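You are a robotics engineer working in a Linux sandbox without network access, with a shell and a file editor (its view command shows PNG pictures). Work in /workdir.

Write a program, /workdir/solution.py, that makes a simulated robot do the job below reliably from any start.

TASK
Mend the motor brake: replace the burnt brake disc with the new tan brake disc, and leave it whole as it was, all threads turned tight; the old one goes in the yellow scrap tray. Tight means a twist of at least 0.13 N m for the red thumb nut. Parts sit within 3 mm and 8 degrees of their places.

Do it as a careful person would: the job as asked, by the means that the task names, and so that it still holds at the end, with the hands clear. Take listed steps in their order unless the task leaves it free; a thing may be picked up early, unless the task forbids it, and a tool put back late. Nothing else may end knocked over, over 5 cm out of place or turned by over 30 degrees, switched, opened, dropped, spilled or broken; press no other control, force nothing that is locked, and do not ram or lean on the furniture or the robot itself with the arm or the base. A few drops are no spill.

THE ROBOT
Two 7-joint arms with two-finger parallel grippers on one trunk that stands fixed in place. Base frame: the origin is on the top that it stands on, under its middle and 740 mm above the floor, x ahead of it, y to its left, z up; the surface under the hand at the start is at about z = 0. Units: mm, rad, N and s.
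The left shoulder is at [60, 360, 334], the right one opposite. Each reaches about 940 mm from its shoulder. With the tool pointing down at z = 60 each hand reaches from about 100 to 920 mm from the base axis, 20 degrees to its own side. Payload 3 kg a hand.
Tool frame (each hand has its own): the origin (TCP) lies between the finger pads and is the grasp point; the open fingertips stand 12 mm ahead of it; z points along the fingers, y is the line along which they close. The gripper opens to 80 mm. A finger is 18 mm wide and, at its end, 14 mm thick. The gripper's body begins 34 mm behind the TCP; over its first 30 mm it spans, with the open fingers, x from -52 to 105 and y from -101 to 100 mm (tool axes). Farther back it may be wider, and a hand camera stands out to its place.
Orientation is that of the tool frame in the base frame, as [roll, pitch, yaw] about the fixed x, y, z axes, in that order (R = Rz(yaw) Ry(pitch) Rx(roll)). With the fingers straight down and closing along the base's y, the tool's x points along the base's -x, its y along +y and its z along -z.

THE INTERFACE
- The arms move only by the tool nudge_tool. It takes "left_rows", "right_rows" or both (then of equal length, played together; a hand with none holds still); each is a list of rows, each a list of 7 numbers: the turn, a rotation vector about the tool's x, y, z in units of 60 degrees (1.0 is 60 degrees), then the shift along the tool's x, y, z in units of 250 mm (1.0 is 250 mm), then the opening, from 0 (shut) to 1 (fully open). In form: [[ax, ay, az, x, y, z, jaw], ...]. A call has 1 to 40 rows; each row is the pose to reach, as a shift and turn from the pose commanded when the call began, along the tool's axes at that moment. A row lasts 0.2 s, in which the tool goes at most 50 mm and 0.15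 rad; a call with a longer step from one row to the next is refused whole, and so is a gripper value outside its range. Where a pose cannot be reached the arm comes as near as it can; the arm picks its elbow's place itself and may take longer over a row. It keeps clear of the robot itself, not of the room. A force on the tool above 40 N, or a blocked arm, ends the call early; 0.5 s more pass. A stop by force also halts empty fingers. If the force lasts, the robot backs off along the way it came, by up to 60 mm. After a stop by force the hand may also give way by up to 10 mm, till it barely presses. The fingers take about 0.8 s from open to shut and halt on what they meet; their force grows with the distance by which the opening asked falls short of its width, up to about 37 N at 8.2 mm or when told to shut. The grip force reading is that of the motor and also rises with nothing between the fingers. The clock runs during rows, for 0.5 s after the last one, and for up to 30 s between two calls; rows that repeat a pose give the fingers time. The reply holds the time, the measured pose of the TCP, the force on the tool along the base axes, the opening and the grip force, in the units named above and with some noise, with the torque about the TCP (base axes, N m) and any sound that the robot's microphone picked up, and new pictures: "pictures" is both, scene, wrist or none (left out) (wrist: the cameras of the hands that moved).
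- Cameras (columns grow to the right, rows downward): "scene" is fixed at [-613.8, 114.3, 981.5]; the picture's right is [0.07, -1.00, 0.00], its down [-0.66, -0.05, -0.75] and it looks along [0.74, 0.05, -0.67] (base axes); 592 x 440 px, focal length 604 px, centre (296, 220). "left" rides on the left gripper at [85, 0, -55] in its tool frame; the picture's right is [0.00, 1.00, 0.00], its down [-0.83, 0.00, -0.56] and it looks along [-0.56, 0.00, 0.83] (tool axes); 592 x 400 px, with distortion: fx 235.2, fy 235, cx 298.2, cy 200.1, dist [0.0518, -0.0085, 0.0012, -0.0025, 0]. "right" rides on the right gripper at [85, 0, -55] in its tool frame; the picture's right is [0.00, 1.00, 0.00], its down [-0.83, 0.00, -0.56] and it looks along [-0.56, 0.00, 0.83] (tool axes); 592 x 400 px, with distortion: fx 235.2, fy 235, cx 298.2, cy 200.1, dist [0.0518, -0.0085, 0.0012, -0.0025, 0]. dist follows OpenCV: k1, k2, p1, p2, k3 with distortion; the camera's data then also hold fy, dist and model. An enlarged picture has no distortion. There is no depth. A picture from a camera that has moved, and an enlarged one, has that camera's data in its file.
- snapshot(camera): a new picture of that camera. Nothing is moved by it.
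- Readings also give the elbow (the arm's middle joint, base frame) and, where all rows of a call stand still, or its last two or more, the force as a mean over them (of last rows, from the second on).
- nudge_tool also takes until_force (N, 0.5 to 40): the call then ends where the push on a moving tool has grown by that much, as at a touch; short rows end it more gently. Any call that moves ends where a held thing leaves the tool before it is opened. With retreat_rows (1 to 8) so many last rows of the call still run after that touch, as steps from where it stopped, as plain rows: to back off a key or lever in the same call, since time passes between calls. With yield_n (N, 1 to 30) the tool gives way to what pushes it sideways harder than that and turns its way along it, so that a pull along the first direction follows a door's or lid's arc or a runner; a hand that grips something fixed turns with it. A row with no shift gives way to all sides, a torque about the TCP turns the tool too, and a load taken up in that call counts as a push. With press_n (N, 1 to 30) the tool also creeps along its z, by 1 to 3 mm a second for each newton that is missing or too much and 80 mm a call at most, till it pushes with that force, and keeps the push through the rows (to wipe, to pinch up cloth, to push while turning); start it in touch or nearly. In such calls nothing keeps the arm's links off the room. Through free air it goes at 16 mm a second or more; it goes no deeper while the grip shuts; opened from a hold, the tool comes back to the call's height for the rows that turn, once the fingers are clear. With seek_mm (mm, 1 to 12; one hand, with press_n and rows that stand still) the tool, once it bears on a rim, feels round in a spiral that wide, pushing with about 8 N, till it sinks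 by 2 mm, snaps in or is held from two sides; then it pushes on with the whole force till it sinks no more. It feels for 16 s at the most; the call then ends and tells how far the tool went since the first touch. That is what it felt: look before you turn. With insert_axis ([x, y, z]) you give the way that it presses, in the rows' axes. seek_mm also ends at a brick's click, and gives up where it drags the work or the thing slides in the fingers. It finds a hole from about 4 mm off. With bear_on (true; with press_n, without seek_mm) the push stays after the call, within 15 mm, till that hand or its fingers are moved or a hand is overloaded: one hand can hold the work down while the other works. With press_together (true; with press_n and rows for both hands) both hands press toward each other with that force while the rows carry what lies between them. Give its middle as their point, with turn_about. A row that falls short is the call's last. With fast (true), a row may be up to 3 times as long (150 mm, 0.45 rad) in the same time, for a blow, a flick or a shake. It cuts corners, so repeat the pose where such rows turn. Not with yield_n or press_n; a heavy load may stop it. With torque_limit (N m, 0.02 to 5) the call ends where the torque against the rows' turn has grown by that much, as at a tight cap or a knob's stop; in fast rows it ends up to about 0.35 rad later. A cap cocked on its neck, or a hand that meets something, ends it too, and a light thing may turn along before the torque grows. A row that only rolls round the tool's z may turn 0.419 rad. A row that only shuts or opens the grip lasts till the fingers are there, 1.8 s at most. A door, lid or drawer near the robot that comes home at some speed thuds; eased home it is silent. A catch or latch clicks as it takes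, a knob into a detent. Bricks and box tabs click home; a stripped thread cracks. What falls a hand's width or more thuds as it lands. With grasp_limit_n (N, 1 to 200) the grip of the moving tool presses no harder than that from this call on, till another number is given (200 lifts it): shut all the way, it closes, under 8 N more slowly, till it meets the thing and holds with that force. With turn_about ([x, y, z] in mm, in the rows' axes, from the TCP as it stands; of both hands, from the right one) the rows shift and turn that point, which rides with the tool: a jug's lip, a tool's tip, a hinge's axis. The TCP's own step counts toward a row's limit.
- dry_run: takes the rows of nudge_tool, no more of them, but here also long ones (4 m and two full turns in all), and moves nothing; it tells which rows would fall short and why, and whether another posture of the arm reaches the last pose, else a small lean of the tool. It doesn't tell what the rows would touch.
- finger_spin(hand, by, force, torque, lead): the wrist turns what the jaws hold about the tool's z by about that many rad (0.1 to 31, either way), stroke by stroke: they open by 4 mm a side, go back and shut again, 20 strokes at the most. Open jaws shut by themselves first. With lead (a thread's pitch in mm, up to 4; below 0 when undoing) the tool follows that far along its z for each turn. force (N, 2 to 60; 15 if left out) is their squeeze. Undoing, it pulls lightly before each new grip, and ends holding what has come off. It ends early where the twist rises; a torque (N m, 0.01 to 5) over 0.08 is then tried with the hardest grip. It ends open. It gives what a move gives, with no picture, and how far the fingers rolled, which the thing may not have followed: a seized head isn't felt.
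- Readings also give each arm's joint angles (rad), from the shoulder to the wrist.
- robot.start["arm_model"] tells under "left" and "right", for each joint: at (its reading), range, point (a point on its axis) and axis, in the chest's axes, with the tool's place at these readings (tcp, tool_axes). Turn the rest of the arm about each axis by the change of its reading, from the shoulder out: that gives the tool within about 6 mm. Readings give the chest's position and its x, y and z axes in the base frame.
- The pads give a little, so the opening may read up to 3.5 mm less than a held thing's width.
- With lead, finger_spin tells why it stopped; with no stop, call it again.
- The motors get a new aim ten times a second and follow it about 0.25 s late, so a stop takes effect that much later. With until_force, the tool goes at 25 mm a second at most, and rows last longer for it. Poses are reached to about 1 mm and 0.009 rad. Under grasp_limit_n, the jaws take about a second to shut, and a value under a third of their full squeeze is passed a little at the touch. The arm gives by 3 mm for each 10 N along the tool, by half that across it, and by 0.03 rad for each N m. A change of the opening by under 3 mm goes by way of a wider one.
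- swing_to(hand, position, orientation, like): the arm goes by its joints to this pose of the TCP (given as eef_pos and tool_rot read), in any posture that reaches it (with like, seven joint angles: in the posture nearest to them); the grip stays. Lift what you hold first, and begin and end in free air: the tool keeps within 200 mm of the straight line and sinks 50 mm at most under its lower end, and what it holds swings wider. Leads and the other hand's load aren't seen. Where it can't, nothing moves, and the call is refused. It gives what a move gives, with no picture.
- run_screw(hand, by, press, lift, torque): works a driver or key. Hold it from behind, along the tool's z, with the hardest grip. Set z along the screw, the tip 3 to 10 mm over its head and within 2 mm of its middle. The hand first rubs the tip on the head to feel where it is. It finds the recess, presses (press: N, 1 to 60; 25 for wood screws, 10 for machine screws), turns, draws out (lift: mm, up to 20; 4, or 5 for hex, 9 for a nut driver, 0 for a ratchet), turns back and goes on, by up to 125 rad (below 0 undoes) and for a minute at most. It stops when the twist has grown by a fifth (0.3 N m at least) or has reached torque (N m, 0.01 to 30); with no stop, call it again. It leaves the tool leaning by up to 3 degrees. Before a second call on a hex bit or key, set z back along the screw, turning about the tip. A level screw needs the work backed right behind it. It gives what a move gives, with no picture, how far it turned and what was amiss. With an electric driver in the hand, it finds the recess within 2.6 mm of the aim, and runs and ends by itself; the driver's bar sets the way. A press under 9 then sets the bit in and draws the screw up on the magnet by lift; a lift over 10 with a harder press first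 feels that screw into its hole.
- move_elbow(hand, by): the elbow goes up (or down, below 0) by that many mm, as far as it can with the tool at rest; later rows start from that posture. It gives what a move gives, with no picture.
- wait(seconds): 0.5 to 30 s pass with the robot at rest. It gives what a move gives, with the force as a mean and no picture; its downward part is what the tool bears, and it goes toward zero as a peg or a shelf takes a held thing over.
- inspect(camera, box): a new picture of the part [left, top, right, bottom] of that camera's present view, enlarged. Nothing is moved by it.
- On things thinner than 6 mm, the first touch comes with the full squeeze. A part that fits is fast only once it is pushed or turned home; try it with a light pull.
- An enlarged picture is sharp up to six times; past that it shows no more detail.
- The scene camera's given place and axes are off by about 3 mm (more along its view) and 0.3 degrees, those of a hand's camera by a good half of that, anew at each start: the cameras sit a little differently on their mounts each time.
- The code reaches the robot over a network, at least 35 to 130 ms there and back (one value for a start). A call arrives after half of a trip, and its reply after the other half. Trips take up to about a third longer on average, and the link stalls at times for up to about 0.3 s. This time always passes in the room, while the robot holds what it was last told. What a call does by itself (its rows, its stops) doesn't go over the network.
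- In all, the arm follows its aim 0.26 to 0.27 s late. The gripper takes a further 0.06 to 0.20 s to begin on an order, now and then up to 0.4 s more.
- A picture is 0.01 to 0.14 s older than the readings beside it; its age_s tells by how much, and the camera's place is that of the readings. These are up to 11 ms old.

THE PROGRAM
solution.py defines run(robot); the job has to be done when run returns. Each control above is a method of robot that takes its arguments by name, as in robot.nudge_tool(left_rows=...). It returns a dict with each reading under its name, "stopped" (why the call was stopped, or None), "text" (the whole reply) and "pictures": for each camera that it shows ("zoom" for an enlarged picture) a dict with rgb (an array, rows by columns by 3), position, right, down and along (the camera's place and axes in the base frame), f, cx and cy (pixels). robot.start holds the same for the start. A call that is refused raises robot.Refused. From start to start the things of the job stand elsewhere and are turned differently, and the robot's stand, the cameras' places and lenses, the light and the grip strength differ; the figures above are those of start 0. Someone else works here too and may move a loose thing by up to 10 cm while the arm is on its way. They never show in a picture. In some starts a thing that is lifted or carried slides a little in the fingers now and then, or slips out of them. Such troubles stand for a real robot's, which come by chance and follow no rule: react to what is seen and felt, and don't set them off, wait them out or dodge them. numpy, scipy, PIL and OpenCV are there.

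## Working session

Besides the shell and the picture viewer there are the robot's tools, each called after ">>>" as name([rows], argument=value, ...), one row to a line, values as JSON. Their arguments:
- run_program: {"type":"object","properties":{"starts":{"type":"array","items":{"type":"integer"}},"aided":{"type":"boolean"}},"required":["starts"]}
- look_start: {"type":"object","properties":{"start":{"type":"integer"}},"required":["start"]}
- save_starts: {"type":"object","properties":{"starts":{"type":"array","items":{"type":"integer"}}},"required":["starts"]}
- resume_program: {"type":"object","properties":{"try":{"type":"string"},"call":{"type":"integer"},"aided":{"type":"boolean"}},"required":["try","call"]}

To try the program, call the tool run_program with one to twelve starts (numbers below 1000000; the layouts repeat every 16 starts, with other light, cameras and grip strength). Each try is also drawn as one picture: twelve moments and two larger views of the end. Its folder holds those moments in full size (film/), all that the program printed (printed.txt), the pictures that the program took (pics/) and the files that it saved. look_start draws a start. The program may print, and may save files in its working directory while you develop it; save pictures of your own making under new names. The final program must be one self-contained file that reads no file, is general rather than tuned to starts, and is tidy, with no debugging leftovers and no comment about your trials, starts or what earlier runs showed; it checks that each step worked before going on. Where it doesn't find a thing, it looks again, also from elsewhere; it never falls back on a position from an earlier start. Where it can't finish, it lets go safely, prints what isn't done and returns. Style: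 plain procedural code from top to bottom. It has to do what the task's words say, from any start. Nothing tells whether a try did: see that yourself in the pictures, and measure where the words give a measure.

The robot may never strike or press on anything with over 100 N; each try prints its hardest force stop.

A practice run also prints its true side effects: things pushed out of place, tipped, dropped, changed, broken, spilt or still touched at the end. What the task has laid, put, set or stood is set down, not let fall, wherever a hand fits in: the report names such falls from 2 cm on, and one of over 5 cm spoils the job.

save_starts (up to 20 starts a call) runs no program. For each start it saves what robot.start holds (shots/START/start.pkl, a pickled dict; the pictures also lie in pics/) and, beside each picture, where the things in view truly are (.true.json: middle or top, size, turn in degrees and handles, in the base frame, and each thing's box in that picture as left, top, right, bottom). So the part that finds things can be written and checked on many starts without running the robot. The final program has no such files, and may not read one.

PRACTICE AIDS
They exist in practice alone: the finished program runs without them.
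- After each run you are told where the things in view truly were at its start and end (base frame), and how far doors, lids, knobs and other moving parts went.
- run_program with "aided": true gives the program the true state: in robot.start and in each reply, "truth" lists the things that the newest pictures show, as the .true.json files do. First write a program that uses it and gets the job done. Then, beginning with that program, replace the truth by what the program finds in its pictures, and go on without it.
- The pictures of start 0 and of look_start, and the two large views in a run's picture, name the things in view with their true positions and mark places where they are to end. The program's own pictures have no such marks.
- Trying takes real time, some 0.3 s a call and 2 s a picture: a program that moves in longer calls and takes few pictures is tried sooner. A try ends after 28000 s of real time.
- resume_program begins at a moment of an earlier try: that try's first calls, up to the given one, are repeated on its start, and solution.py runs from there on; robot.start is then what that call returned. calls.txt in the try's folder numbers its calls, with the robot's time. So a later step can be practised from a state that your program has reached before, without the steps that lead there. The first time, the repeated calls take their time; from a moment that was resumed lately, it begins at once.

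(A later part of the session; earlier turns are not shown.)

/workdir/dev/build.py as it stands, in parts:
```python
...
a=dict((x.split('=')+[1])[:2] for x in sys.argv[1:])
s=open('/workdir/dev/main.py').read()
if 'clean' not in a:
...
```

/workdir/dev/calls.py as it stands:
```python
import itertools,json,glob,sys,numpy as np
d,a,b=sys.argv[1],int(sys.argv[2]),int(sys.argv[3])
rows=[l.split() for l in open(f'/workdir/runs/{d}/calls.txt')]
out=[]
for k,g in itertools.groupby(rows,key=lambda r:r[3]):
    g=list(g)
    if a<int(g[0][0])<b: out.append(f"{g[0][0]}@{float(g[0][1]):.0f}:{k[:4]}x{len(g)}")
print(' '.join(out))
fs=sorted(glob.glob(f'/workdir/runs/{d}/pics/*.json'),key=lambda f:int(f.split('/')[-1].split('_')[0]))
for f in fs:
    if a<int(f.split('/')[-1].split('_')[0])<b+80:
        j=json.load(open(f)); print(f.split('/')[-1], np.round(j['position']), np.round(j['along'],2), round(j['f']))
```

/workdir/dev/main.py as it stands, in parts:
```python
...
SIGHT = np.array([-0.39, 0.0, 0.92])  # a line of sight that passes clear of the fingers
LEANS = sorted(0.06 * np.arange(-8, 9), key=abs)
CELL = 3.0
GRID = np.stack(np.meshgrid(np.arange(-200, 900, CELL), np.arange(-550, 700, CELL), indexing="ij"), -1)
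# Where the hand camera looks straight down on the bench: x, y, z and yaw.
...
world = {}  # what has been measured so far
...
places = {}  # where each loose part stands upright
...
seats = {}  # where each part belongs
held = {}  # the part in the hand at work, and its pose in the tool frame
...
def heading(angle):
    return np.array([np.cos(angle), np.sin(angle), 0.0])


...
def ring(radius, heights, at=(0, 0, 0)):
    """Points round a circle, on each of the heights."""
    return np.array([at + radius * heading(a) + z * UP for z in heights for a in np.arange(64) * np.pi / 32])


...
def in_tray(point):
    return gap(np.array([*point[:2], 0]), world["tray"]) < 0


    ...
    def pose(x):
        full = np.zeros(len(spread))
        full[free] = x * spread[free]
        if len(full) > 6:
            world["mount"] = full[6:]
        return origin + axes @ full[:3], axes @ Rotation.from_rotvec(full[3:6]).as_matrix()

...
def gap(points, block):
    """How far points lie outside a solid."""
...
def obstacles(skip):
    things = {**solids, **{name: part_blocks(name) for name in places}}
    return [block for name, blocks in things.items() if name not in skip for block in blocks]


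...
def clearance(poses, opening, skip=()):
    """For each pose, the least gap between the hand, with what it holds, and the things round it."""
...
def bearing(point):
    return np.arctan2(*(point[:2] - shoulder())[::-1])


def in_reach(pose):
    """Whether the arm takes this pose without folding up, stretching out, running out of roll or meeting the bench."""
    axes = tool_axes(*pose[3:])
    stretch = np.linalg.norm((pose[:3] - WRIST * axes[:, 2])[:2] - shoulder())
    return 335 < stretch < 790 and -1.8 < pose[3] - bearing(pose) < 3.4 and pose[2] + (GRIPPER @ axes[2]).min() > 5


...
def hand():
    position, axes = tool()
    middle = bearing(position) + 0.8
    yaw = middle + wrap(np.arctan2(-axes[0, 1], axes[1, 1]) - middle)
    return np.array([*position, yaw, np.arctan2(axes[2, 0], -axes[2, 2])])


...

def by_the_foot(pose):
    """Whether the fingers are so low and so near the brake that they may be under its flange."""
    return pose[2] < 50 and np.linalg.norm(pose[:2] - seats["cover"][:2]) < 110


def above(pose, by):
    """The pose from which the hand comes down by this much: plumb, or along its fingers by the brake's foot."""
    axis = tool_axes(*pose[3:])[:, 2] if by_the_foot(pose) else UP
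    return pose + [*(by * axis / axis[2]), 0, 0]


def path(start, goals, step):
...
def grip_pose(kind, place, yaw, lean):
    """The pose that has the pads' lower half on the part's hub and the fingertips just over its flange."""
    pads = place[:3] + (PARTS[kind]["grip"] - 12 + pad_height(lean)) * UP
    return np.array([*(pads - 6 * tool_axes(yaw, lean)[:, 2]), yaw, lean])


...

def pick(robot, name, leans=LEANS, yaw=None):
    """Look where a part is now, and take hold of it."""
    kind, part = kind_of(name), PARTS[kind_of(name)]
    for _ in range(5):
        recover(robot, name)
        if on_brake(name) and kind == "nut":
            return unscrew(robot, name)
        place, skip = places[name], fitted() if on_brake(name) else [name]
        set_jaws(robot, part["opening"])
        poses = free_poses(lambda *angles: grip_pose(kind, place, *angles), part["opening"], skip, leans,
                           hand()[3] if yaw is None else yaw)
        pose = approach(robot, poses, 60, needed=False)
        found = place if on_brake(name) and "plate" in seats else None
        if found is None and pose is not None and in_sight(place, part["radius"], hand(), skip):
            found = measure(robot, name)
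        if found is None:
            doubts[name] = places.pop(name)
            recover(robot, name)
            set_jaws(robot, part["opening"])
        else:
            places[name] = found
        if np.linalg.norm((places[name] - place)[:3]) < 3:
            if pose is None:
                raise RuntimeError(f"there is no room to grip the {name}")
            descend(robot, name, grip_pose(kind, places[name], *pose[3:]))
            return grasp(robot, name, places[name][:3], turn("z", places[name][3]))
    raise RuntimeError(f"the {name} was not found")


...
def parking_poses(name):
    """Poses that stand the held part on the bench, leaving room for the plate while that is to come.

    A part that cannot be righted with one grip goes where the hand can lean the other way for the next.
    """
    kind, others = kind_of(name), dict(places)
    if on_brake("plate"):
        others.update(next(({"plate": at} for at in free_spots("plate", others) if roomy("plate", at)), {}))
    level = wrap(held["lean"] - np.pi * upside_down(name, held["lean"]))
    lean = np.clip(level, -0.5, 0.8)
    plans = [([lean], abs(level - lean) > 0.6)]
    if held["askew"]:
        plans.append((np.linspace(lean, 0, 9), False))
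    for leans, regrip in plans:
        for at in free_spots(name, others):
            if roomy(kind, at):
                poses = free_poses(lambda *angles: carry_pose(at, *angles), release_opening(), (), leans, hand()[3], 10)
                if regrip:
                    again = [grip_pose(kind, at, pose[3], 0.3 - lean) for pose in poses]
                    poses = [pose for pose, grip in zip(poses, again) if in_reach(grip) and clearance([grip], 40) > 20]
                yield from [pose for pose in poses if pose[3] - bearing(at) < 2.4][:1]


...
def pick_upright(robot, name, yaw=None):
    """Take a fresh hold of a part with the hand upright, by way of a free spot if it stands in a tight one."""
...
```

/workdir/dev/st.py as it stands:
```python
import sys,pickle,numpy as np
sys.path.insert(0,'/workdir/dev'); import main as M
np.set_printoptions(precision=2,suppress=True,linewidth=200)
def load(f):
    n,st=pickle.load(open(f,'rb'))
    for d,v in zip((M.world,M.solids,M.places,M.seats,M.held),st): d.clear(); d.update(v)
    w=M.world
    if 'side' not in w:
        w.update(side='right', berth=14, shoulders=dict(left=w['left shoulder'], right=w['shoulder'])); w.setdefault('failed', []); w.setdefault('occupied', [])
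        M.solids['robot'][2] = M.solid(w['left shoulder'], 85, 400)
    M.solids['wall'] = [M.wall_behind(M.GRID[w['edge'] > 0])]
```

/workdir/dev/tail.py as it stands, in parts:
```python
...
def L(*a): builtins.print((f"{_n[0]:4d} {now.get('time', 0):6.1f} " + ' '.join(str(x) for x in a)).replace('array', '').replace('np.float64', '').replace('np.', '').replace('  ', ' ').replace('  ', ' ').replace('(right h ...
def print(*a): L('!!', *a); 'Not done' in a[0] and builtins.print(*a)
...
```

```bash
cd /workdir; sed -E "s/\([0-9]+, ['\"] row [0-9, ]+\(row [0-9]+: the arm would meet the//; s/short by//; s/ mm and [0-9.]+ rad//; s/no clear posture reaches the last pose from here//; s/it does with the tool turned by//; s/rad about the base axes//; s/another posture of the arm reaches the last pose/AP/; s/[\"')]//g" runs/048_start154/printed.txt | cut -c1-100
```

```text
[219.5 100.8 332.    1.8   0. ] [0.864, -0.185, 0.358, 2.267, 0.077, 1.056, -0.62]
-82 109 -0.62 1.72 room 9  robots body;  7.0; ;  [0.157, 0.175, 0.105] 
-82 109 -0.62 1.89 room 9  robots body;  11.0; ;  [0.244, 0.087, 0.0] 
-82 109 -0.62 1.54 room 9  robots body;  12.0; ;  [0.192, 0.14, 0.105] 
-82 109 -0.48 1.72 room 1  robots body;  15.0; ;  [0.314, 0.384, 0.175] 
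-82 109 -0.48 1.54 room -1  robots body;  16.0; ;  [0.384, 0.314, 0.175] 
-82 109 -0.48 1.89 room -1  robots body;  15.0; ;  [0.489, 0.157, 0.0] 
-82 109 -0.3 1.72 room -12  robots body;  27.0; ;  [0.524, 0.07, 0.0] 
-82 109 0.7 3.98 room -8  robots body;  24.0; 
-82 109 0.7 4.16 room -11  robots body;  37.0; 
-82 109 0.9 4.86 room -4 (39,  row 35, 36, 37, 38, 39 (row 35: joint 1, 2 at its end (1 is at the sh
-82 125 -0.62 1.71 room 16 OK
-82 125 -0.62 1.89 room 12 OK
-82 125 -0.62 2.24 room 9  robots body;  6.0; AP
-82 125 -0.48 1.71 room 16  robots body;  31.0; ;  [0.157, 0.192, 0.087] 
-82 125 -0.48 1.54 room 12  robots body;  5.0; ;  [0.192, 0.157, 0.087] 
-82 125 -0.48 1.89 room 12  robots body;  5.0; ;  [0.122, 0.209, 0.087] 
-82 125 -0.3 1.71 room 4  robots body;  19.0; ;  [0.262, 0.035, 0.0] 
-82 125 -0.3 1.54 room 3  robots body;  20.0; ;  [0.262, -0.017, 0.0] 
-82 125 -0.3 1.89 room 3  robots body;  20.0; ;  [0.244, 0.087, 0.0] 
-82 125 0.4 3.98 room -7  robots body;  20.0; 
-82 125 0.7 4.85 room 4 (38,  row 34, 35, 36, 37, 38 (row 34: joint 1, 2 at its end (1 is at the sho
-82 125 0.7 4.68 room -2 (37,  row 33, 34, 35, 36, 37 (row 33: joint 1, 2 at its end (1 is at the sh
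-82 125 0.7 3.98 room -3  robots body;  31.0; 
-82 125 0.9 4.85 room -4 (39,  row 35, 36, 37, 38, 39 (row 35: joint 1, 2 at its end (1 is at the sh
-82 140 -0.62 1.88 room 25 OK
-82 140 -0.62 2.06 room 22 OK
-82 140 -0.62 1.71 room 17 OK
-82 140 -0.48 1.88 room 27 OK
-82 140 -0.48 1.71 room 27 OK
-82 140 -0.48 1.53 room 26 OK
-82 140 -0.3 1.71 room 19 OK
-82 140 -0.3 1.88 room 18  robots body;  20.0; ;  [0.07, -0.244, -0.07] 
-82 140 -0.3 1.53 room 18  robots body;  20.0; ;  [0.017, 0.244, 0.07] 
-82 140 0.4 3.98 room 2  robots body;  38.0; ;  [0.332, 0.349, 0.209] 
-82 140 0.4 4.15 room 0  robots body;  27.0; ;  [0.244, 0.052, 0.07] 
-82 140 0.4 4.33 room -9  robots body;  16.0; ;  [0.471, 0.175, 0.14] 
-82 140 0.7 4.85 room 7 (38,  row 34, 35, 36, 37, 38 (row 34: joint 1, 2 at its end (1 is at the sho
-82 140 0.7 4.67 room 2 (37,  row 33, 34, 35, 36, 37 (row 33: joint 1, 2 at its end (1 is at the sho
-82 140 0.7 3.8 room -3  robots body;  12.0; ;  [0.314, 0.244, 0.332] 
-82 140 0.9 4.85 room -4 (39,  row 35, 36, 37, 38, 39 (row 35: joint 1, 2 at its end (1 is at the sh
-82 140 0.9 -0.21 room -11  robots body;  28.0; ;  [0.297, 0.314, -0.297] 
-82 140 0.9 3.63 room -11  robots body;  30.0; 
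-110 109 -0.62 1.1 room 7  robots body;  33.0; 
-110 109 -0.62 0.93 room 7  robots body;  9.0; 
-110 109 -0.62 1.45 room 5  robots body;  10.0; 
-110 109 -0.48 1.28 room 0  robots body;  26.0; 
-110 109 -0.48 1.1 room 0  robots body;  32.0; 
-110 109 -0.48 1.45 room -2  robots body;  9.0; 
-110 109 -0.3 1.28 room -12  robots body;  34.0; 
-110 109 0.7 3.55 room -8  robots body;  37.0; 
-110 109 0.9 3.72 room -2  robots body;  6.0; 
-110 109 0.9 3.9 room -4  robots body;  27.0; 
-110 109 0.9 3.55 room -6  robots body;  31.0; 
-110 125 -0.62 0.76 room 9  robots body;  12.0; 
-110 125 -0.62 0.59 room 9  robots body;  19.0; 
-110 125 -0.62 0.94 room 9  robots body;  18.0; 
-110 125 -0.48 1.29 room 14  robots body;  20.0; ;  [0.244, -0.07, 0.0] 
-110 125 -0.48 1.11 room 14  robots body;  14.0; ;  [0.105, 0.209, 0.122] 
-110 125 -0.48 1.46 room 11  robots body;  17.0; ;  [0.209, 0.14, 0.087] 
-110 125 -0.3 1.29 room 4  robots body;  25.0; ;  [0.454, 0.227, 0.105] 
-110 125 -0.3 1.11 room 4  robots body;  26.0; ;  [0.471, -0.227, 0.0] 
-110 125 -0.3 1.46 room 2  robots body;  24.0; ;  [0.401, 0.314, 0.105] 
-110 125 0.4 3.56 room -6  robots body;  17.0; 
-110 125 0.7 3.56 room 6  robots body;  5.0; 
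-110 125 0.7 3.73 room 4  robots body;  9.0; 
-110 125 0.7 3.91 room 2  robots body;  11.0; 
-110 125 0.9 3.73 room 9  robots body;  7.0; 
-110 125 0.9 3.56 room 4  robots body;  28.0; 
-110 125 0.9 3.38 room -1  robots body;  26.0; 
-110 140 -0.62 0.77 room 17  robots body;  25.0; ;  [0.157, 0.157, 0.157] 
-110 140 -0.62 0.6 room 13  robots body;  26.0; ;  [0.454, -0.14, 0.209] 
-110 140 -0.62 0.43 room 9  robots body;  19.0; 
-110 140 -0.48 1.12 room 25 OK
-110 140 -0.48 1.3 room 25  robots body;  18.0; AP
-110 140 -0.48 1.47 room 25  robots body;  18.0; AP
-110 140 -0.3 1.3 room 19  robots body;  5.0; ;  [0.07, 0.244, 0.07] 
-110 140 -0.3 1.12 room 19  robots body;  5.0; ;  [0.105, 0.227, 0.07] 
-110 140 -0.3 1.47 room 17  robots body;  5.0; ;  [0.209, 0.157, 0.052] 
-110 140 0.4 3.57 room 6  robots body;  10.0; 
-110 140 0.4 3.74 room -4  robots body;  13.0; ;  [0.489, -0.122, 0.14] 
-110 140 0.4 4.96 room -5 (38,  row 31, 32, 33, 34, 35, 36, 37, 38 (row 31: joint 1 at its end (1 is
-110 140 0.7 3.74 room 13  robots body;  13.0; 
-110 140 0.7 3.57 room 11  robots body;  9.0; ;  [0.367, 0.157, 0.332] 
-110 140 0.7 3.92 room 7  robots body;  18.0; ;  [0.14, 0.14, 0.175] 
-110 140 0.9 3.74 room 13  robots body;  11.0; ;  [0.14, 0.087, 0.209] 
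-110 140 0.9 3.39 room 13  robots body;  23.0; 
-110 140 0.9 3.57 room 13  robots body;  25.0; ;  [0.367, -0.244, 0.297] 
-55 109 -0.62 2.17 room 9  robots body;  8.0; ;  [0.07, 0.227, 0.105] 
-55 109 -0.62 2.34 room 9  robots body;  11.0; ;  [0.035, 0.244, 0.105] 
-55 109 -0.62 1.99 room 9  robots body;  11.0; ;  [0.105, 0.209, 0.105] 
-55 109 -0.48 2.17 room 1  robots body;  14.0; ;  [0.122, 0.471, 0.175] 
-55 109 -0.48 2.34 room -1  robots body;  13.0; ;  [0.035, 0.489, 0.175] 
-55 109 -0.48 1.99 room -1  robots body;  14.0; ;  [0.471, 0.209, 0.0] 
-55 109 -0.3 2.17 room -12  robots body;  25.0; ;  [0.436, 0.297, 0.0] 
-55 109 0.7 -0.1 room -7  robots body;  34.0; 
-55 109 0.7 4.43 room -8  robots body;  33.0; 
-55 109 0.7 4.61 room -11 (36,  row 31, 32, 33, 34, 35, 36 (row 31: joint 1, 2 at its end (1 is at t
-55 109 0.9 4.78 room -1 (38,  row 34, 35, 36, 37, 38 (row 34: joint 1, 2 at its end (1 is at the sh
-55 109 0.9 -0.28 room -3  robots body;  28.0; 
-55 109 0.9 4.61 room -4 (37,  row 33, 34, 35, 36, 37 (row 33: joint 1, 2 at its end (1 is at the sh
-55 125 -0.62 2.15 room 15 OK
-55 125 -0.62 2.32 room 13 OK
-55 125 -0.62 1.97 room 12 OK
-55 125 -0.48 2.15 room 15  robots body;  31.0; ;  [0.07, 0.244, 0.087] 
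-55 125 -0.48 2.32 room 13  robots body;  4.0; ;  [0.017, 0.244, 0.087] 
-55 125 -0.48 1.97 room 12  robots body;  6.0; ;  [0.105, 0.227, 0.087] 
-55 125 -0.3 2.15 room 4  robots body;  18.0; ;  [0.227, 0.14, 0.0] 
-55 125 -0.3 2.32 room 3  robots body;  18.0; ;  [0.192, 0.175, 0.0] 
-55 125 -0.3 1.97 room 2  robots body;  19.0; ;  [0.209, 0.471, 0.105] 
-55 125 0.4 -0.12 room -4  robots body;  34.0; 
-55 125 0.4 4.42 room -10  robots body;  38.0; 
-55 125 0.4 4.59 room -11 (34,  row 28, 29, 30, 31, 32, 33, 34 (row 28: joint 1 at its end (1 is at 
-55 125 0.7 4.59 room 5 (36,  row 31, 32, 33, 34, 35, 36 (row 31: joint 1, 2 at its end (1 is at the
-55 125 0.7 -0.12 room 5  robots body;  15.0; 
-55 125 0.7 -0.29 room 4  robots body;  10.0; ;  [0.07, 0.244, 0.0] 
-55 125 0.9 4.77 room 12 (38,  row 34, 35, 36, 37, 38 (row 34: joint 1, 2 at its end (1 is at the sh
-55 125 0.9 -0.29 room 8  robots body;  9.0; ;  [-0.052, 0.209, 0.14] 
-55 125 0.9 4.59 room 6 (37,  row 33, 34, 35, 36, 37 (row 33: joint 1, 2 at its end (1 is at the sho
-55 140 -0.62 2.13 room 30 OK
-55 140 -0.62 2.31 room 28 OK
-55 140 -0.62 1.96 room 26 OK
-55 140 -0.48 2.13 room 30 OK
-55 140 -0.48 2.31 room 28 OK
-55 140 -0.48 1.96 room 26 OK
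-55 140 -0.3 2.13 room 19  robots body;  18.0; ;  [-0.14, 0.209, 0.07] 
-55 140 -0.3 2.31 room 18  robots body;  19.0; ;  [0.175, -0.192, -0.07] 
-55 140 -0.3 1.96 room 17  robots body;  30.0; ;  [-0.087, 0.227, 0.07] 
-55 140 0.4 -0.14 room 8  robots body;  11.0; ;  [0.192, 0.157, -0.07] 
-55 140 0.4 4.58 room 3 (34,  row 28, 29, 30, 31, 32, 33, 34 (row 28: joint 1 at its end (1 is at th
-55 140 0.4 4.4 room -2  robots body;  24.0; ;  [0.227, 0.105, 0.07] 
-55 140 0.7 4.75 room 15 (36,  row 32, 33, 34, 35, 36 (row 32: joint 1, 2 at its end (1 is at the sh
-55 140 0.7 -0.31 room 13  robots body;  28.0; ;  [-0.07, 0.227, 0.122] 
-55 140 0.7 4.58 room 11 (35,  row 31, 32, 33, 34, 35 (row 31: joint 1, 2 at its end (1 is at the sh
-55 140 0.9 4.75 room 15 (37,  row 34, 35, 36, 37 (row 34: joint 1, 2 at its end (1 is at the should
-55 140 0.9 -0.31 room 13 OK
-55 140 0.9 -0.14 room 13 OK
-25 109 -0.62 2.82 room 9  other arm;  21.0; ;  [-0.087, 0.227, 0.105] 
-25 109 -0.62 2.64 room 9  other arm;  10.0; ;  [-0.035, 0.227, 0.105] 
-25 109 -0.62 2.47 room 8  robots body;  16.0; ;  [0.0, 0.244, 0.105] 
-25 109 -0.48 2.64 room 0  other arm;  15.0; ;  [-0.105, 0.489, 0.175] 
-25 109 -0.48 2.82 room 0  other arm;  22.0; ;  [0.175, 0.489, 0.0] 
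-25 109 -0.48 2.47 room -2  robots body;  17.0; ;  [0.332, 0.401, 0.0] 
-25 109 -0.3 2.64 room -12  robots body;  28.0; ;  [0.244, 0.454, 0.0] 
-25 109 0.7 0.37 room -9  robots body;  3.0; 
-25 109 0.9 -0.32 room 8  robots body;  13.0; ;  [-0.052, 0.209, 0.14] 
-25 109 0.9 -0.15 room 6  robots body;  24.0; ;  [0.035, 0.262, 0.0] 
-25 109 0.9 0.02 room 0  robots body;  36.0; 
-25 125 -0.62 2.62 room 14 OK
-25 125 -0.62 2.79 room 14 OK
-25 125 -0.62 2.45 room 10 OK
-25 125 -0.48 2.62 room 14  other arm;  4.0; ;  [-0.052, 0.244, 0.087] 
-25 125 -0.48 2.79 room 14  other arm;  11.0; ;  [-0.087, 0.227, 0.087] 
-25 125 -0.48 2.45 room 10  robots body;  6.0; ;  [0.0, 0.244, 0.087] 
-25 125 -0.3 2.62 room 4  robots body;  20.0; ;  [0.122, 0.227, 0.0] 
-25 125 -0.3 2.79 room 4  robots body;  21.0; ;  [0.087, 0.244, 0.0] 
-25 125 -0.3 2.45 room 2  robots body;  20.0; ;  [-0.035, 0.506, 0.105] 
-25 125 0.4 0.35 room -7  robots body;  30.0; 
-25 125 0.7 0.35 room 6  robots body;  21.0; ;  [0.384, 0.14, -0.332] 
-25 125 0.7 0.18 room 3  other arm;  23.0; ;  [0.105, 0.209, -0.122] 
-25 125 0.7 -0.35 room 3  robots body;  30.0; ;  [-0.07, 0.227, 0.122] 
-25 125 0.9 -0.35 room 14 OK
-25 125 0.9 -0.17 room 13 OK
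-25 125 0.9 0.0 room 13 OK
-25 140 -0.62 2.77 room 29 OK
-25 140 -0.62 2.6 room 28 OK
-25 140 -0.62 2.95 room 25 OK
-25 140 -0.48 2.77 room 29 OK
-25 140 -0.48 2.6 room 29 OK
-25 140 -0.48 2.95 room 25 OK
-25 140 -0.3 2.77 room 19 OK
-25 140 -0.3 2.6 room 19  robots body;  24.0; AP
-25 140 -0.3 2.95 room 17  other arm;  5.0; ;  [0.244, -0.052, -0.07] 
-25 140 0.4 0.33 room 4  robots body;  16.0; ;  [0.105, 0.227, -0.07] 
-25 140 0.4 0.5 room -4  robots body;  25.0; ;  [0.052, 0.244, -0.07] 
-25 140 0.4 0.15 room -6  robots body;  16.0; ;  [0.279, 0.419, -0.14] 
-25 140 0.7 -0.37 room 18  robots body;  28.0; ;  [-0.07, 0.227, 0.122] 
-25 140 0.7 -0.19 room 16  robots body;  28.0; ;  [-0.105, 0.209, 0.122] 
-25 140 0.7 -0.02 room 16  robots body;  29.0; ;  [0.0, 0.262, 0.0] 
-25 140 0.9 -0.37 room 30 OK
-25 140 0.9 -0.19 room 26 OK
-25 140 0.9 -0.02 room 20 OK
```

```bash
cd /workdir; cat > dev/mc.py <<'EOF'
from st import *
import glob,os
from multiprocessing import Pool
runs={}
for d in sorted(glob.glob('/workdir/runs/*')):
    if os.path.exists(d+'/state_11.pkl') and int(d.split('/')[-1][:3])>=33: runs[int(d.split('start')[1])%16]=d
def one(k):
    load(runs[k]+'/state_11.pkl'); rng=np.random.default_rng(k); p0=M.places.pop('disc'); out=[]
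    left=M.world['shoulders']['left']
    blocks=M.obstacles(()); 
    while len(out)<60:
        at=p0+[*(rng.uniform(30,100)*M.heading(rng.uniform(0,7))[:2]),0,0]
        rim=M.ring(28,[3],at[:3])
        if min(M.gap(rim,b).min() for b in blocks if b[1] not in(85,100) and b[1]!=68)<2 or np.linalg.norm(at[:2]-left)<105 or M.in_tray(at): continue
        res=[]
        for leans in (M.LEANS,[-0.6,-0.54,0.6,0.7,0.8,0.9]):
            poses=np.array([M.grip_pose('disc',at,yaw,lean) for lean in leans for yaw in M.bearing(at)+np.arange(-1.75,3.4,np.pi/18)])
            poses=poses[[M.in_reach(p) and p[3]-M.bearing(at)<2.9 for p in poses]]
            if not len(poses): res.append(-99); continue
            r=np.minimum(M.clearance(poses,38,['robot']),M.clearance(poses,38,[n for n in [*M.solids,*M.places] if n!='robot'])-np.where(poses[:,4]<-0.55,10,19))
            res.append(r.max())
        out.append((*at[:2],*res))
    out=np.array(out); a=out[:,2]<-2; b=a&(out[:,3]<-2)
    return k,p0[:2].round(),a.mean().round(2),b.mean().round(2),out[b][:4,:2].round().tolist()
with Pool(8) as P:
    for r in P.map(one,sorted(runs)): print(*r)
EOF
nproc; time OMP_NUM_THREADS=1 python3 dev/mc.py
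```

```text
2
0 [358. 115.] 0.0 0.0 []
1 [110. 228.] 0.28 0.05 [[168.0, 231.0], [116.0, 266.0], [153.0, 211.0]]
2 [177. 132.] 0.0 0.0 []
3 [169. 204.] 0.23 0.05 [[139.0, 246.0], [125.0, 271.0], [120.0, 263.0]]
4 [288. 318.] 0.02 0.02 [[212.0, 284.0]]
5 [338. -14.] 0.0 0.0 []
6 [374. 240.] 0.0 0.0 []
7 [114. 202.] 0.17 0.0 []
8 [165. 152.] 0.02 0.02 [[189.0, 244.0]]
9 [360. 129.] 0.0 0.0 []
10 [ 73. 202.] 0.23 0.03 [[158.0, 223.0], [130.0, 201.0]]
11 [ 98. 140.] 0.15 0.03 [[154.0, 211.0], [151.0, 225.0]]
12 [ -0. 172.] 0.08 0.0 []
13 [ 97. 212.] 0.12 0.07 [[187.0, 248.0], [43.0, 254.0], [114.0, 267.0], [118.0, 271.0]]
14 [ 20. 162.] 0.08 0.0 []
15 [167. 199.] 0.2 0.03 [[143.0, 222.0], [170.0, 231.0]]
real	4m21.305s
user	7m24.211s
sys	1m13.201s
```

```bash
cd /workdir; for f in runs/0{29,33,34,38,42}*/log.txt; do awk -v f=$(dirname $f) '/SLIP|CHAOS/{s=1} /=====/{s=0; step=$0} /EXAM/{ if(!s && !seen[step]++) print f, step, "|", $0 }' $f; done | sed -E 's/runs\///; s/real [0-9]+ wall [0-9-]+//; s/ +/ /g' | cut -c1-230 | grep -v 'fit the new disc.*xxx' | head -70
```

```text
033_start32 217 431.6 ===== 10 put the burnt disc in the tray | 245 470.1 EXAM burnt [203. -2. 14.] 25 3 -> (([201.9, -1.6, 13.6]), 2) true [([203.0, -2.0, 14.0], 0)] 10s
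033_start32 245 470.1 ===== 11 fit the new disc | 262 494.4 EXAM disc [358. 114. 10.] 25 3 -> (([358.4, 114.8, 9.8]), 1) true [([360.0, 115.0, 10.0], 0)] 4s
033_start33 210 440.1 ===== 10 put the burnt disc in the tray | 234 469.8 EXAM burnt [135. -71. 14.] 25 3 -> (([135.5, -71.4, 13.9]), 1) true [([135.0, -72.0, 14.0], 0)] 10s
033_start33 234 469.8 ===== 11 fit the new disc | 416 582.5 EXAM disc [401. -43. 10.] 25 3 -> None true [] 3s
033_start34 220 462.1 ===== 10 put the burnt disc in the tray | 247 502.6 EXAM burnt [201. -2. 13.] 25 3 -> (([201. , -1.8, 13.4]), 1) true [([201.0, -2.0, 14.0], 0)] 4s
033_start35 223 535.2 ===== 10 put the burnt disc in the tray | 248 566.4 EXAM burnt [131. -73. 14.] 25 3 -> (([130.2, -72.9, 14. ]), 1) true [([130.0, -72.0, 14.0], 0)] 3s
033_start35 248 566.4 ===== 11 fit the new disc | 283 601.3 EXAM disc [168. 204. 10.] 25 3 -> (([166.4, 203.7, 9.5]), 0) true [([167.0, 204.0, 10.0], 0)] 3s
033_start36 213 430.4 ===== 10 put the burnt disc in the tray | 243 477.5 EXAM burnt [ 89. 143. 13.] 25 3 -> (([ 88.7, 143.7, 13.5]), 2) true [([89.0, 143.0, 14.0], 0)] 7s
033_start36 356 550.4 ===== 12 refit the pressure plate | 374 570.1 EXAM plate [475. 134. 8.] 25 3 -> (([475. , 133.9, 9.6]), 0) true [([486.0, 127.0, 9.0], 0)] 3s
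033_start37 218 452.3 ===== 10 put the burnt disc in the tray | 246 488.6 EXAM burnt [ 119. -114. 13.] 25 3 -> (([ 118. , -114.2, 13. ]), 1) true [([119.0, -113.0, 14.0], 0)] 8s
033_start37 269 546.5 ===== 12 refit the pressure plate | 319 581.5 EXAM plate [341. 241. 8.] 25 3 -> (([341. , 240.2, 10.2]), 0) true [([353.0, 238.0, 9.0], 0)] 3s
033_start38 216 444.0 ===== 10 put the burnt disc in the tray | 260 489.5 EXAM burnt [ 98. 138. 13.] 25 3 -> (([ 98.9, 138. , 13.6]), 2) true [([98.0, 139.0, 14.0], 0)] 4s
033_start38 260 489.5 ===== 11 fit the new disc | 276 513.7 EXAM disc [375. 241. 10.] 25 3 -> (([372.4, 240.3, 9.4]), 0) true [([372.0, 241.0, 10.0], 0)] 4s
033_start39 218 442.7 ===== 10 put the burnt disc in the tray | 246 484.1 EXAM burnt [207. -3. 13.] 25 3 -> (([206.4, -2.4, 13.4]), 1) true [([207.0, -2.0, 14.0], 0)] 4s
033_start39 265 525.0 ===== 12 refit the pressure plate | 281 542.3 EXAM plate [485. 188. 8.] 25 3 -> (([484.7, 187.2, 9.7]), 2) true [([487.0, 175.0, 9.0], 0)] 4s
033_start41 215 448.3 ===== 10 put the burnt disc in the tray | 240 479.7 EXAM burnt [128. -72. 13.] 25 3 -> (([127.5, -72.2, 13.3]), 1) true [([128.0, -73.0, 14.0], 0)] 4s
033_start41 259 517.1 ===== 12 refit the pressure plate | 279 543.4 EXAM plate [366. -3. 8.] 25 3 -> None true [([325.0, 11.0, 9.0], 0)] 3s
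033_start42 216 457.6 ===== 10 put the burnt disc in the tray | 241 489.4 EXAM burnt [131. -75. 14.] 25 3 -> (([130.6, -74.9, 13.9]), 1) true [([131.0, -75.0, 14.0], 0)] 4s
033_start42 260 528.8 ===== 12 refit the pressure plate | 282 558.2 EXAM plate [443. 105. 8.] 25 3 -> (([441.8, 106. , 10. ]), 0) true [([453.0, 109.0, 9.0], 0)] 5s
033_start43 215 452.5 ===== 10 put the burnt disc in the tray | 239 484.7 EXAM burnt [163. -26. 13.] 25 3 -> (([162.2, -25.9, 13.9]), 2) true [([162.0, -27.0, 13.0], 0)] 3s
033_start47 298 552.1 ===== 10 put the burnt disc in the tray | 325 585.2 EXAM burnt [136. -77. 13.] 25 3 -> (([134.3, -77.8, 13.8]), 0) true [([135.0, -77.0, 14.0], 0)] 3s
033_start47 325 585.2 ===== 11 fit the new disc | 392 632.4 EXAM disc [168. 198. 10.] 25 3 -> (([166.3, 198.2, 9.9]), 0) true [([167.0, 199.0, 10.0], 0)] 4s
034_start40 449 657.1 ===== 10 put the burnt disc in the tray | 480 697.7 EXAM burnt [205. -3. 14.] 25 3 -> (([204.1, -2.2, 13.4]), 1) true [([205.0, -3.0, 13.0], 0)] 4s
034_start45 230 445.3 ===== 10 put the burnt disc in the tray | 259 484.1 EXAM burnt [192. 31. 14.] 25 3 -> (([191.4, 31.6, 13.2]), 2) true [([192.0, 31.0, 14.0], 0)] 4s
034_start45 259 484.1 ===== 11 fit the new disc | 302 537.4 EXAM disc [ 95. 210. 10.] 25 3 -> (([ 95.3, 210.5, 9.6]), 0) true [([96.0, 211.0, 10.0], 0)] 5s
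034_start46 300 554.8 ===== 10 put the burnt disc in the tray | 328 589.4 EXAM burnt [133. -72. 13.] 25 3 -> (([132.5, -71.7, 12.7]), 1) true [([133.0, -73.0, 14.0], 0)] 3s
034_start46 328 589.4 ===== 11 fit the new disc | 415 644.1 EXAM disc [ 20. 166. 10.] 25 3 -> None true [] 4s
034_start49 240 468.0 ===== 10 put the burnt disc in the tray | 267 500.2 EXAM burnt [135. -74. 13.] 25 3 -> (([136.5, -74.9, 13.5]), 1) true [([135.0, -74.0, 14.0], 0)] 4s
034_start51 325 574.4 ===== 10 put the burnt disc in the tray | 358 610.4 EXAM burnt [132. -77. 13.] 25 3 -> (([132.5, -76.5, 14.1]), 1) true [([132.0, -76.0, 14.0], 0)] 3s
034_start51 358 610.4 ===== 11 fit the new disc | 420 654.1 EXAM disc [170. 204. 10.] 25 3 -> None true [] 3s
034_start53 295 521.1 ===== 10 put the burnt disc in the tray | 322 553.2 EXAM burnt [ 120. -111. 13.] 25 3 -> (([ 119.3, -111. , 13.9]), 2) true [([120.0, -110.0, 14.0], 0)] 3s
034_start53 362 640.9 ===== 13 refit nut 1 | 385 663.6 EXAM nut [262. -34. 7.] 25 3 -> None true [([265.0, -36.0, 10.0], 51)] 3s
034_start63 250 474.5 ===== 10 put the burnt disc in the tray | 277 505.5 EXAM burnt [130. -75. 14.] 25 3 -> (([130.1, -75. , 13.5]), 1) true [([130.0, -75.0, 14.0], 0)] 5s
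034_start63 277 505.5 ===== 11 fit the new disc | 324 545.4 EXAM disc [168. 198. 10.] 25 3 -> (([167.1, 199.5, 9.7]), 0) true [([167.0, 199.0, 10.0], 0)] 3s
034_start63 399 655.1 ===== 13 refit nut 1 | 423 681.4 EXAM nut [312. 76. 7.] 25 3 -> (([311.7, 75.8, 6.6]), 1) true [([312.0, 75.0, 7.0], 0)] 5s
038_start65 281 503.6 ===== 10 put the burnt disc in the tray | 308 535.1 EXAM burnt [137. -73. 13.] 25 3 -> (([137.3, -73.1, 13.4]), 1) true [([137.0, -74.0, 14.0], 0)] 8s
038_start66 232 453.2 ===== 10 put the burnt disc in the tray | 263 494.2 EXAM burnt [201. -0. 13.] 25 3 -> (([200.8, -0.5, 12.9]), 1) true [([200.0, -1.0, 14.0], 0)] 6s
038_start67 233 480.0 ===== 10 put the burnt disc in the tray | 260 511.5 EXAM burnt [130. -71. 14.] 25 3 -> (([129.2, -70.2, 13.5]), 1) true [([130.0, -71.0, 14.0], 0)] 4s
038_start67 260 511.5 ===== 11 fit the new disc | 331 565.4 EXAM disc [168. 204. 10.] 25 3 -> (([166.4, 204.8, 9.5]), 1) true [([167.0, 204.0, 10.0], 0)] 5s
038_start69 238 464.6 ===== 10 put the burnt disc in the tray | 265 497.5 EXAM burnt [ 117. -111. 13.] 25 3 -> (([ 115.7, -111.1, 13.5]), 1) true [([117.0, -111.0, 14.0], 0)] 7s
038_start69 285 552.8 ===== 12 refit the pressure plate | 306 575.8 EXAM plate [348. 232. 8.] 25 3 -> None true [] 9s
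038_start76 233 455.8 ===== 10 put the burnt disc in the tray | 260 487.7 EXAM burnt [129. -76. 13.] 25 3 -> (([129.2, -76.9, 14.1]), 1) true [([129.0, -76.0, 14.0], 0)] 6s
038_start76 498 730.1 ===== 14 refit nut 2 | 536 776.3 EXAM nut [205. 351. 7.] 25 3 -> (([204.7, 349.9, 7.2]), 3) true [([205.0, 351.0, 7.0], 0)] 4s
038_start78 241 457.1 ===== 10 put the burnt disc in the tray | 268 488.0 EXAM burnt [134. -75. 14.] 25 3 -> (([135.5, -74.5, 14.2]), 1) true [([134.0, -75.0, 14.0], 0)] 7s
038_start79 234 477.5 ===== 10 put the burnt disc in the tray | 261 511.6 EXAM burnt [127. -72. 14.] 25 3 -> (([125.6, -71.3, 13.9]), 1) true [([127.0, -72.0, 14.0], 0)] 5s
038_start79 261 511.6 ===== 11 fit the new disc | 300 558.2 EXAM disc [162. 200. 10.] 25 3 -> (([166.1, 199.9, 10.3]), 0) true [([167.0, 199.0, 10.0], 0)] 7s
038_start81 229 448.4 ===== 10 put the burnt disc in the tray | 256 481.3 EXAM burnt [131. -76. 13.] 25 3 -> (([130.9, -76.1, 13.4]), 1) true [([131.0, -75.0, 14.0], 0)] 5s
038_start81 256 481.3 ===== 11 fit the new disc | 307 530.7 EXAM disc [112. 229. 10.] 25 3 -> (([112.3, 228.8, 10.1]), 1) true [([112.0, 230.0, 10.0], 0)] 5s
038_start81 381 633.1 ===== 13 refit nut 1 | 408 663.9 EXAM nut [259. -54. 7.] 25 3 -> (([259.1, -54. , 7. ]), 0) true [([259.0, -53.0, 7.0], 0)] 5s
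038_start83 241 487.6 ===== 10 put the burnt disc in the tray | 268 519.7 EXAM burnt [129. -75. 14.] 25 3 -> (([128.4, -74.8, 13.6]), 2) true [([129.0, -75.0, 14.0], 0)] 9s
038_start83 268 519.7 ===== 11 fit the new disc | 339 573.0 EXAM disc [168. 204. 10.] 25 3 -> (([166.4, 204.8, 9.4]), 0) true [([167.0, 204.0, 10.0], 0)] 5s
038_start92 237 454.7 ===== 10 put the burnt disc in the tray | 264 486.8 EXAM burnt [131. -73. 14.] 25 3 -> (([130.7, -72.4, 13.9]), 2) true [([131.0, -72.0, 14.0], 0)] 7s
038_start94 242 465.4 ===== 10 put the burnt disc in the tray | 269 498.3 EXAM burnt [135. -76. 13.] 25 3 -> (([136.2, -76.1, 14. ]), 1) true [([135.0, -76.0, 14.0], 0)] 7s
038_start94 269 498.3 ===== 11 fit the new disc | 508 572.2 EXAM disc [ 20. 165. 10.] 25 3 -> (([ 20. , 165.1, 9.7]), 0) true [([19.0, 165.0, 10.0], 0)] 3s
038_start99 234 473.9 ===== 10 put the burnt disc in the tray | 261 505.2 EXAM burnt [126. -75. 13.] 25 3 -> (([125.7, -74.8, 13.6]), 1) true [([127.0, -75.0, 14.0], 0)] 5s
038_start99 261 505.2 ===== 11 fit the new disc | 304 550.6 EXAM disc [165. 202. 10.] 25 3 -> (([165.9, 204.3, 9.5]), 0) true [([167.0, 204.0, 10.0], 0)] 8s
038_start99 361 631.0 ===== 12 refit the pressure plate | 394 668.6 EXAM plate [ 407. -179. 8.] 25 3 -> None true [] 5s
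042_start100 229 449.8 ===== 10 put the burnt disc in the tray | 341 555.1 EXAM burnt [ 85. 140. 10.] 25 3 -> (([ 84.1, 139.8, 13.2]), 1) true [([84.0, 140.0, 14.0], 0)] 5s
042_start100 771 1204.3 ===== 19 refit the code wheel | 795 1230.3 EXAM wheel [233. 44. 8.] 25 3 -> None true [] 2s
042_start101 283 538.4 ===== 10 put the burnt disc in the tray | 311 573.3 EXAM burnt [ 118. -109. 14.] 25 3 -> (([ 117.3, -107.9, 13.8]), 1) true [([118.0, -108.0, 14.0], 0)] 3s
042_start102 261 489.6 ===== 10 put the burnt disc in the tray | 299 541.3 EXAM burnt [ 92. 135. 18.] 25 3 -> (([ 93. , 134.9, 13.6]), 1) true [([92.0, 135.0, 14.0], 0)] 4s
042_start102 299 541.3 ===== 11 fit the new disc | 325 580.5 EXAM disc [374. 240. 10.] 25 3 -> (([372.3, 241. , 9.1]), 0) true [([372.0, 241.0, 10.0], 0)] 4s
042_start104 277 506.2 ===== 10 put the burnt disc in the tray | 309 549.0 EXAM burnt [204. -6. 17.] 25 3 -> (([203.5, -5.3, 14.3]), 2) true [([204.0, -6.0, 14.0], 0)] 4s
042_start105 336 553.2 ===== 10 put the burnt disc in the tray | 363 584.0 EXAM burnt [128. -73. 14.] 25 3 -> (([127.9, -72.7, 13.2]), 1) true [([128.0, -73.0, 14.0], 0)] 3s
042_start108 243 476.2 ===== 10 put the burnt disc in the tray | 270 507.8 EXAM burnt [125. -73. 13.] 25 3 -> (([124.4, -72.8, 13.7]), 1) true [([125.0, -73.0, 14.0], 0)] 5s
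042_start109 254 472.1 ===== 10 put the burnt disc in the tray | 283 512.2 EXAM burnt [194. 34. 14.] 25 3 -> (([193.4, 34.6, 13.6]), 1) true [([194.0, 34.0, 14.0], 0)] 4s
042_start111 292 547.1 ===== 10 put the burnt disc in the tray | 319 578.6 EXAM burnt [132. -73. 13.] 25 3 -> (([131. , -72.9, 13.5]), 1) true [([132.0, -72.0, 14.0], 0)] 3s
042_start111 319 578.6 ===== 11 fit the new disc | 357 615.6 EXAM disc [167. 199. 10.] 25 3 -> (([166.3, 198.1, 9.6]), 0) true [([167.0, 199.0, 10.0], 0)] 4s
042_start115 258 482.8 ===== 10 put the burnt disc in the tray | 285 515.5 EXAM burnt [133. -74. 13.] 25 3 -> (([132.5, -74.1, 13.2]), 1) true [([133.0, -74.0, 14.0], 0)] 4s
042_start115 285 515.5 ===== 11 fit the new disc | 355 566.9 EXAM disc [169. 204. 10.] 25 3 -> (([167.1, 203.9, 9.5]), 0) true [([167.0, 204.0, 10.0], 0)] 5s
```

```bash
cd /workdir; python3 - <<'EOF'
s=open('dev/main.py').read()
def rep(a,b,n=1):
    global s
    assert s.count(a)==n,(s.count(a),a)
    s=s.replace(a,b)
rep('''LEANS = sorted(0.06 * np.arange(-8, 9), key=abs)
''','''LEANS = sorted(0.06 * np.arange(-8, 9), key=abs)
STEEP = [-0.54, -0.6, 0.6, 0.7, 0.8, 0.9]  # further leans, for a part that stands close to something tall
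''')
rep('def pick(robot, name, leans=LEANS, yaw=None):','def pick(robot, name, leans=(*LEANS, *STEEP), yaw=None):')
rep('''def by_the_foot(pose):
    """Whether the fingers are so low and so near the brake that they may be under its flange."""
    return pose[2] < 50 and np.linalg.norm(pose[:2] - seats["cover"][:2]) < 110
''','''def cramped(pose):
    """Whether the fingers are down so near the brake or the left arm that these may overhang the hand."""
    return pose[2] < 50 and (np.linalg.norm(pose[:2] - seats["cover"][:2]) < 110
                             or np.linalg.norm(pose[:2] - world["shoulders"]["left"]) < 170)
''')
rep("plumb, or along its fingers by the brake's foot.","plumb, or along its fingers in a cramped place.")
rep('by_the_foot(','cramped(',2)
rep('''    lean = np.clip(level, -0.5, 0.8)
''','''    lean = np.clip(level, -0.5, 0.8) if held["askew"] else level
''')
open('dev/main.py','w').write(s)
EOF
cat > dev/x154.py <<'EOF'

def extra(robot):
    world['mount'] = np.zeros(6); world['opening'] = 80
    places.update({'plate': np.array([334, 277, 0, 0.]), 'nut 1': np.array([358, 151, 0, 0.]), 'nut 2': np.array([386, 17, 0, 0.]), 'wheel': np.array([312, -10, 0, 0.]), 'cover': np.array([520, 195, 0, 0.]), 'disc': np.array([76, 252, 0, 0.3])})
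    del places['nut 3']
    try: pick_upright(robot, 'disc')
    except RuntimeError as e: print(str(e))
    L('done', held, places)
    return True
EOF
python3 dev/build.py at=033_start42:s11 extra=dev/x154.py; python3 dev/calls.py 047_start154 320 340 | head -3
```

```text
resume 033_start42 at call 241 step 11 time 489.5
128725
323@554:inspx1 324@554:dry_x1 325@556:nudgx1 326@556:inspx1 327@561:nudgx1 328@563:dry_x10 338@568:nudgx1 339@568:dry_x22
353_zoom.json [ 60. 205. 260.] [ 0.    0.01 -1.  ] 952
363_zoom.json [127. 117. 222.] [-0.24  0.68 -0.7 ] 952
```

>>> resume_program(try="047_start154", call=326, aided=true)

```text
start 154: the program ran to its end; ended at 598 s after 94 calls; force stops 0; side effects: none; picture: runs/049_start154/film.png
truly, at the start (base frame, mm): tan brake disc middle [74.0, 201.0, 10.0], turned 17.0 degrees; brake cover middle [223.0, 117.0, 112.0], turned -135.0 degrees; brk scrap top [131.0, -74.0, 4.0], turned -135.0 degrees; leaflet middle [560.0, -37.0, 133.0], turned -138.0 degrees; wing nut middle [285.0, -87.0, 10.0], turned -147.0 degrees
truly, at the end (base frame, mm): tan brake disc middle [76.0, 252.0, 10.0], turned 15.0 degrees; pressure plate middle [334.0, 277.0, 9.0], turned -88.0 degrees; brake cover middle [520.0, 195.0, 40.0], turned -136.0 degrees; burnt brake disc middle [133.0, -76.0, 14.0], turned -90.0 degrees; brk scrap top [131.0, -74.0, 4.0], turned -135.0 degrees; yellow scrap tray middle [131.0, -74.0, 15.0], turned -135.0 degrees
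```

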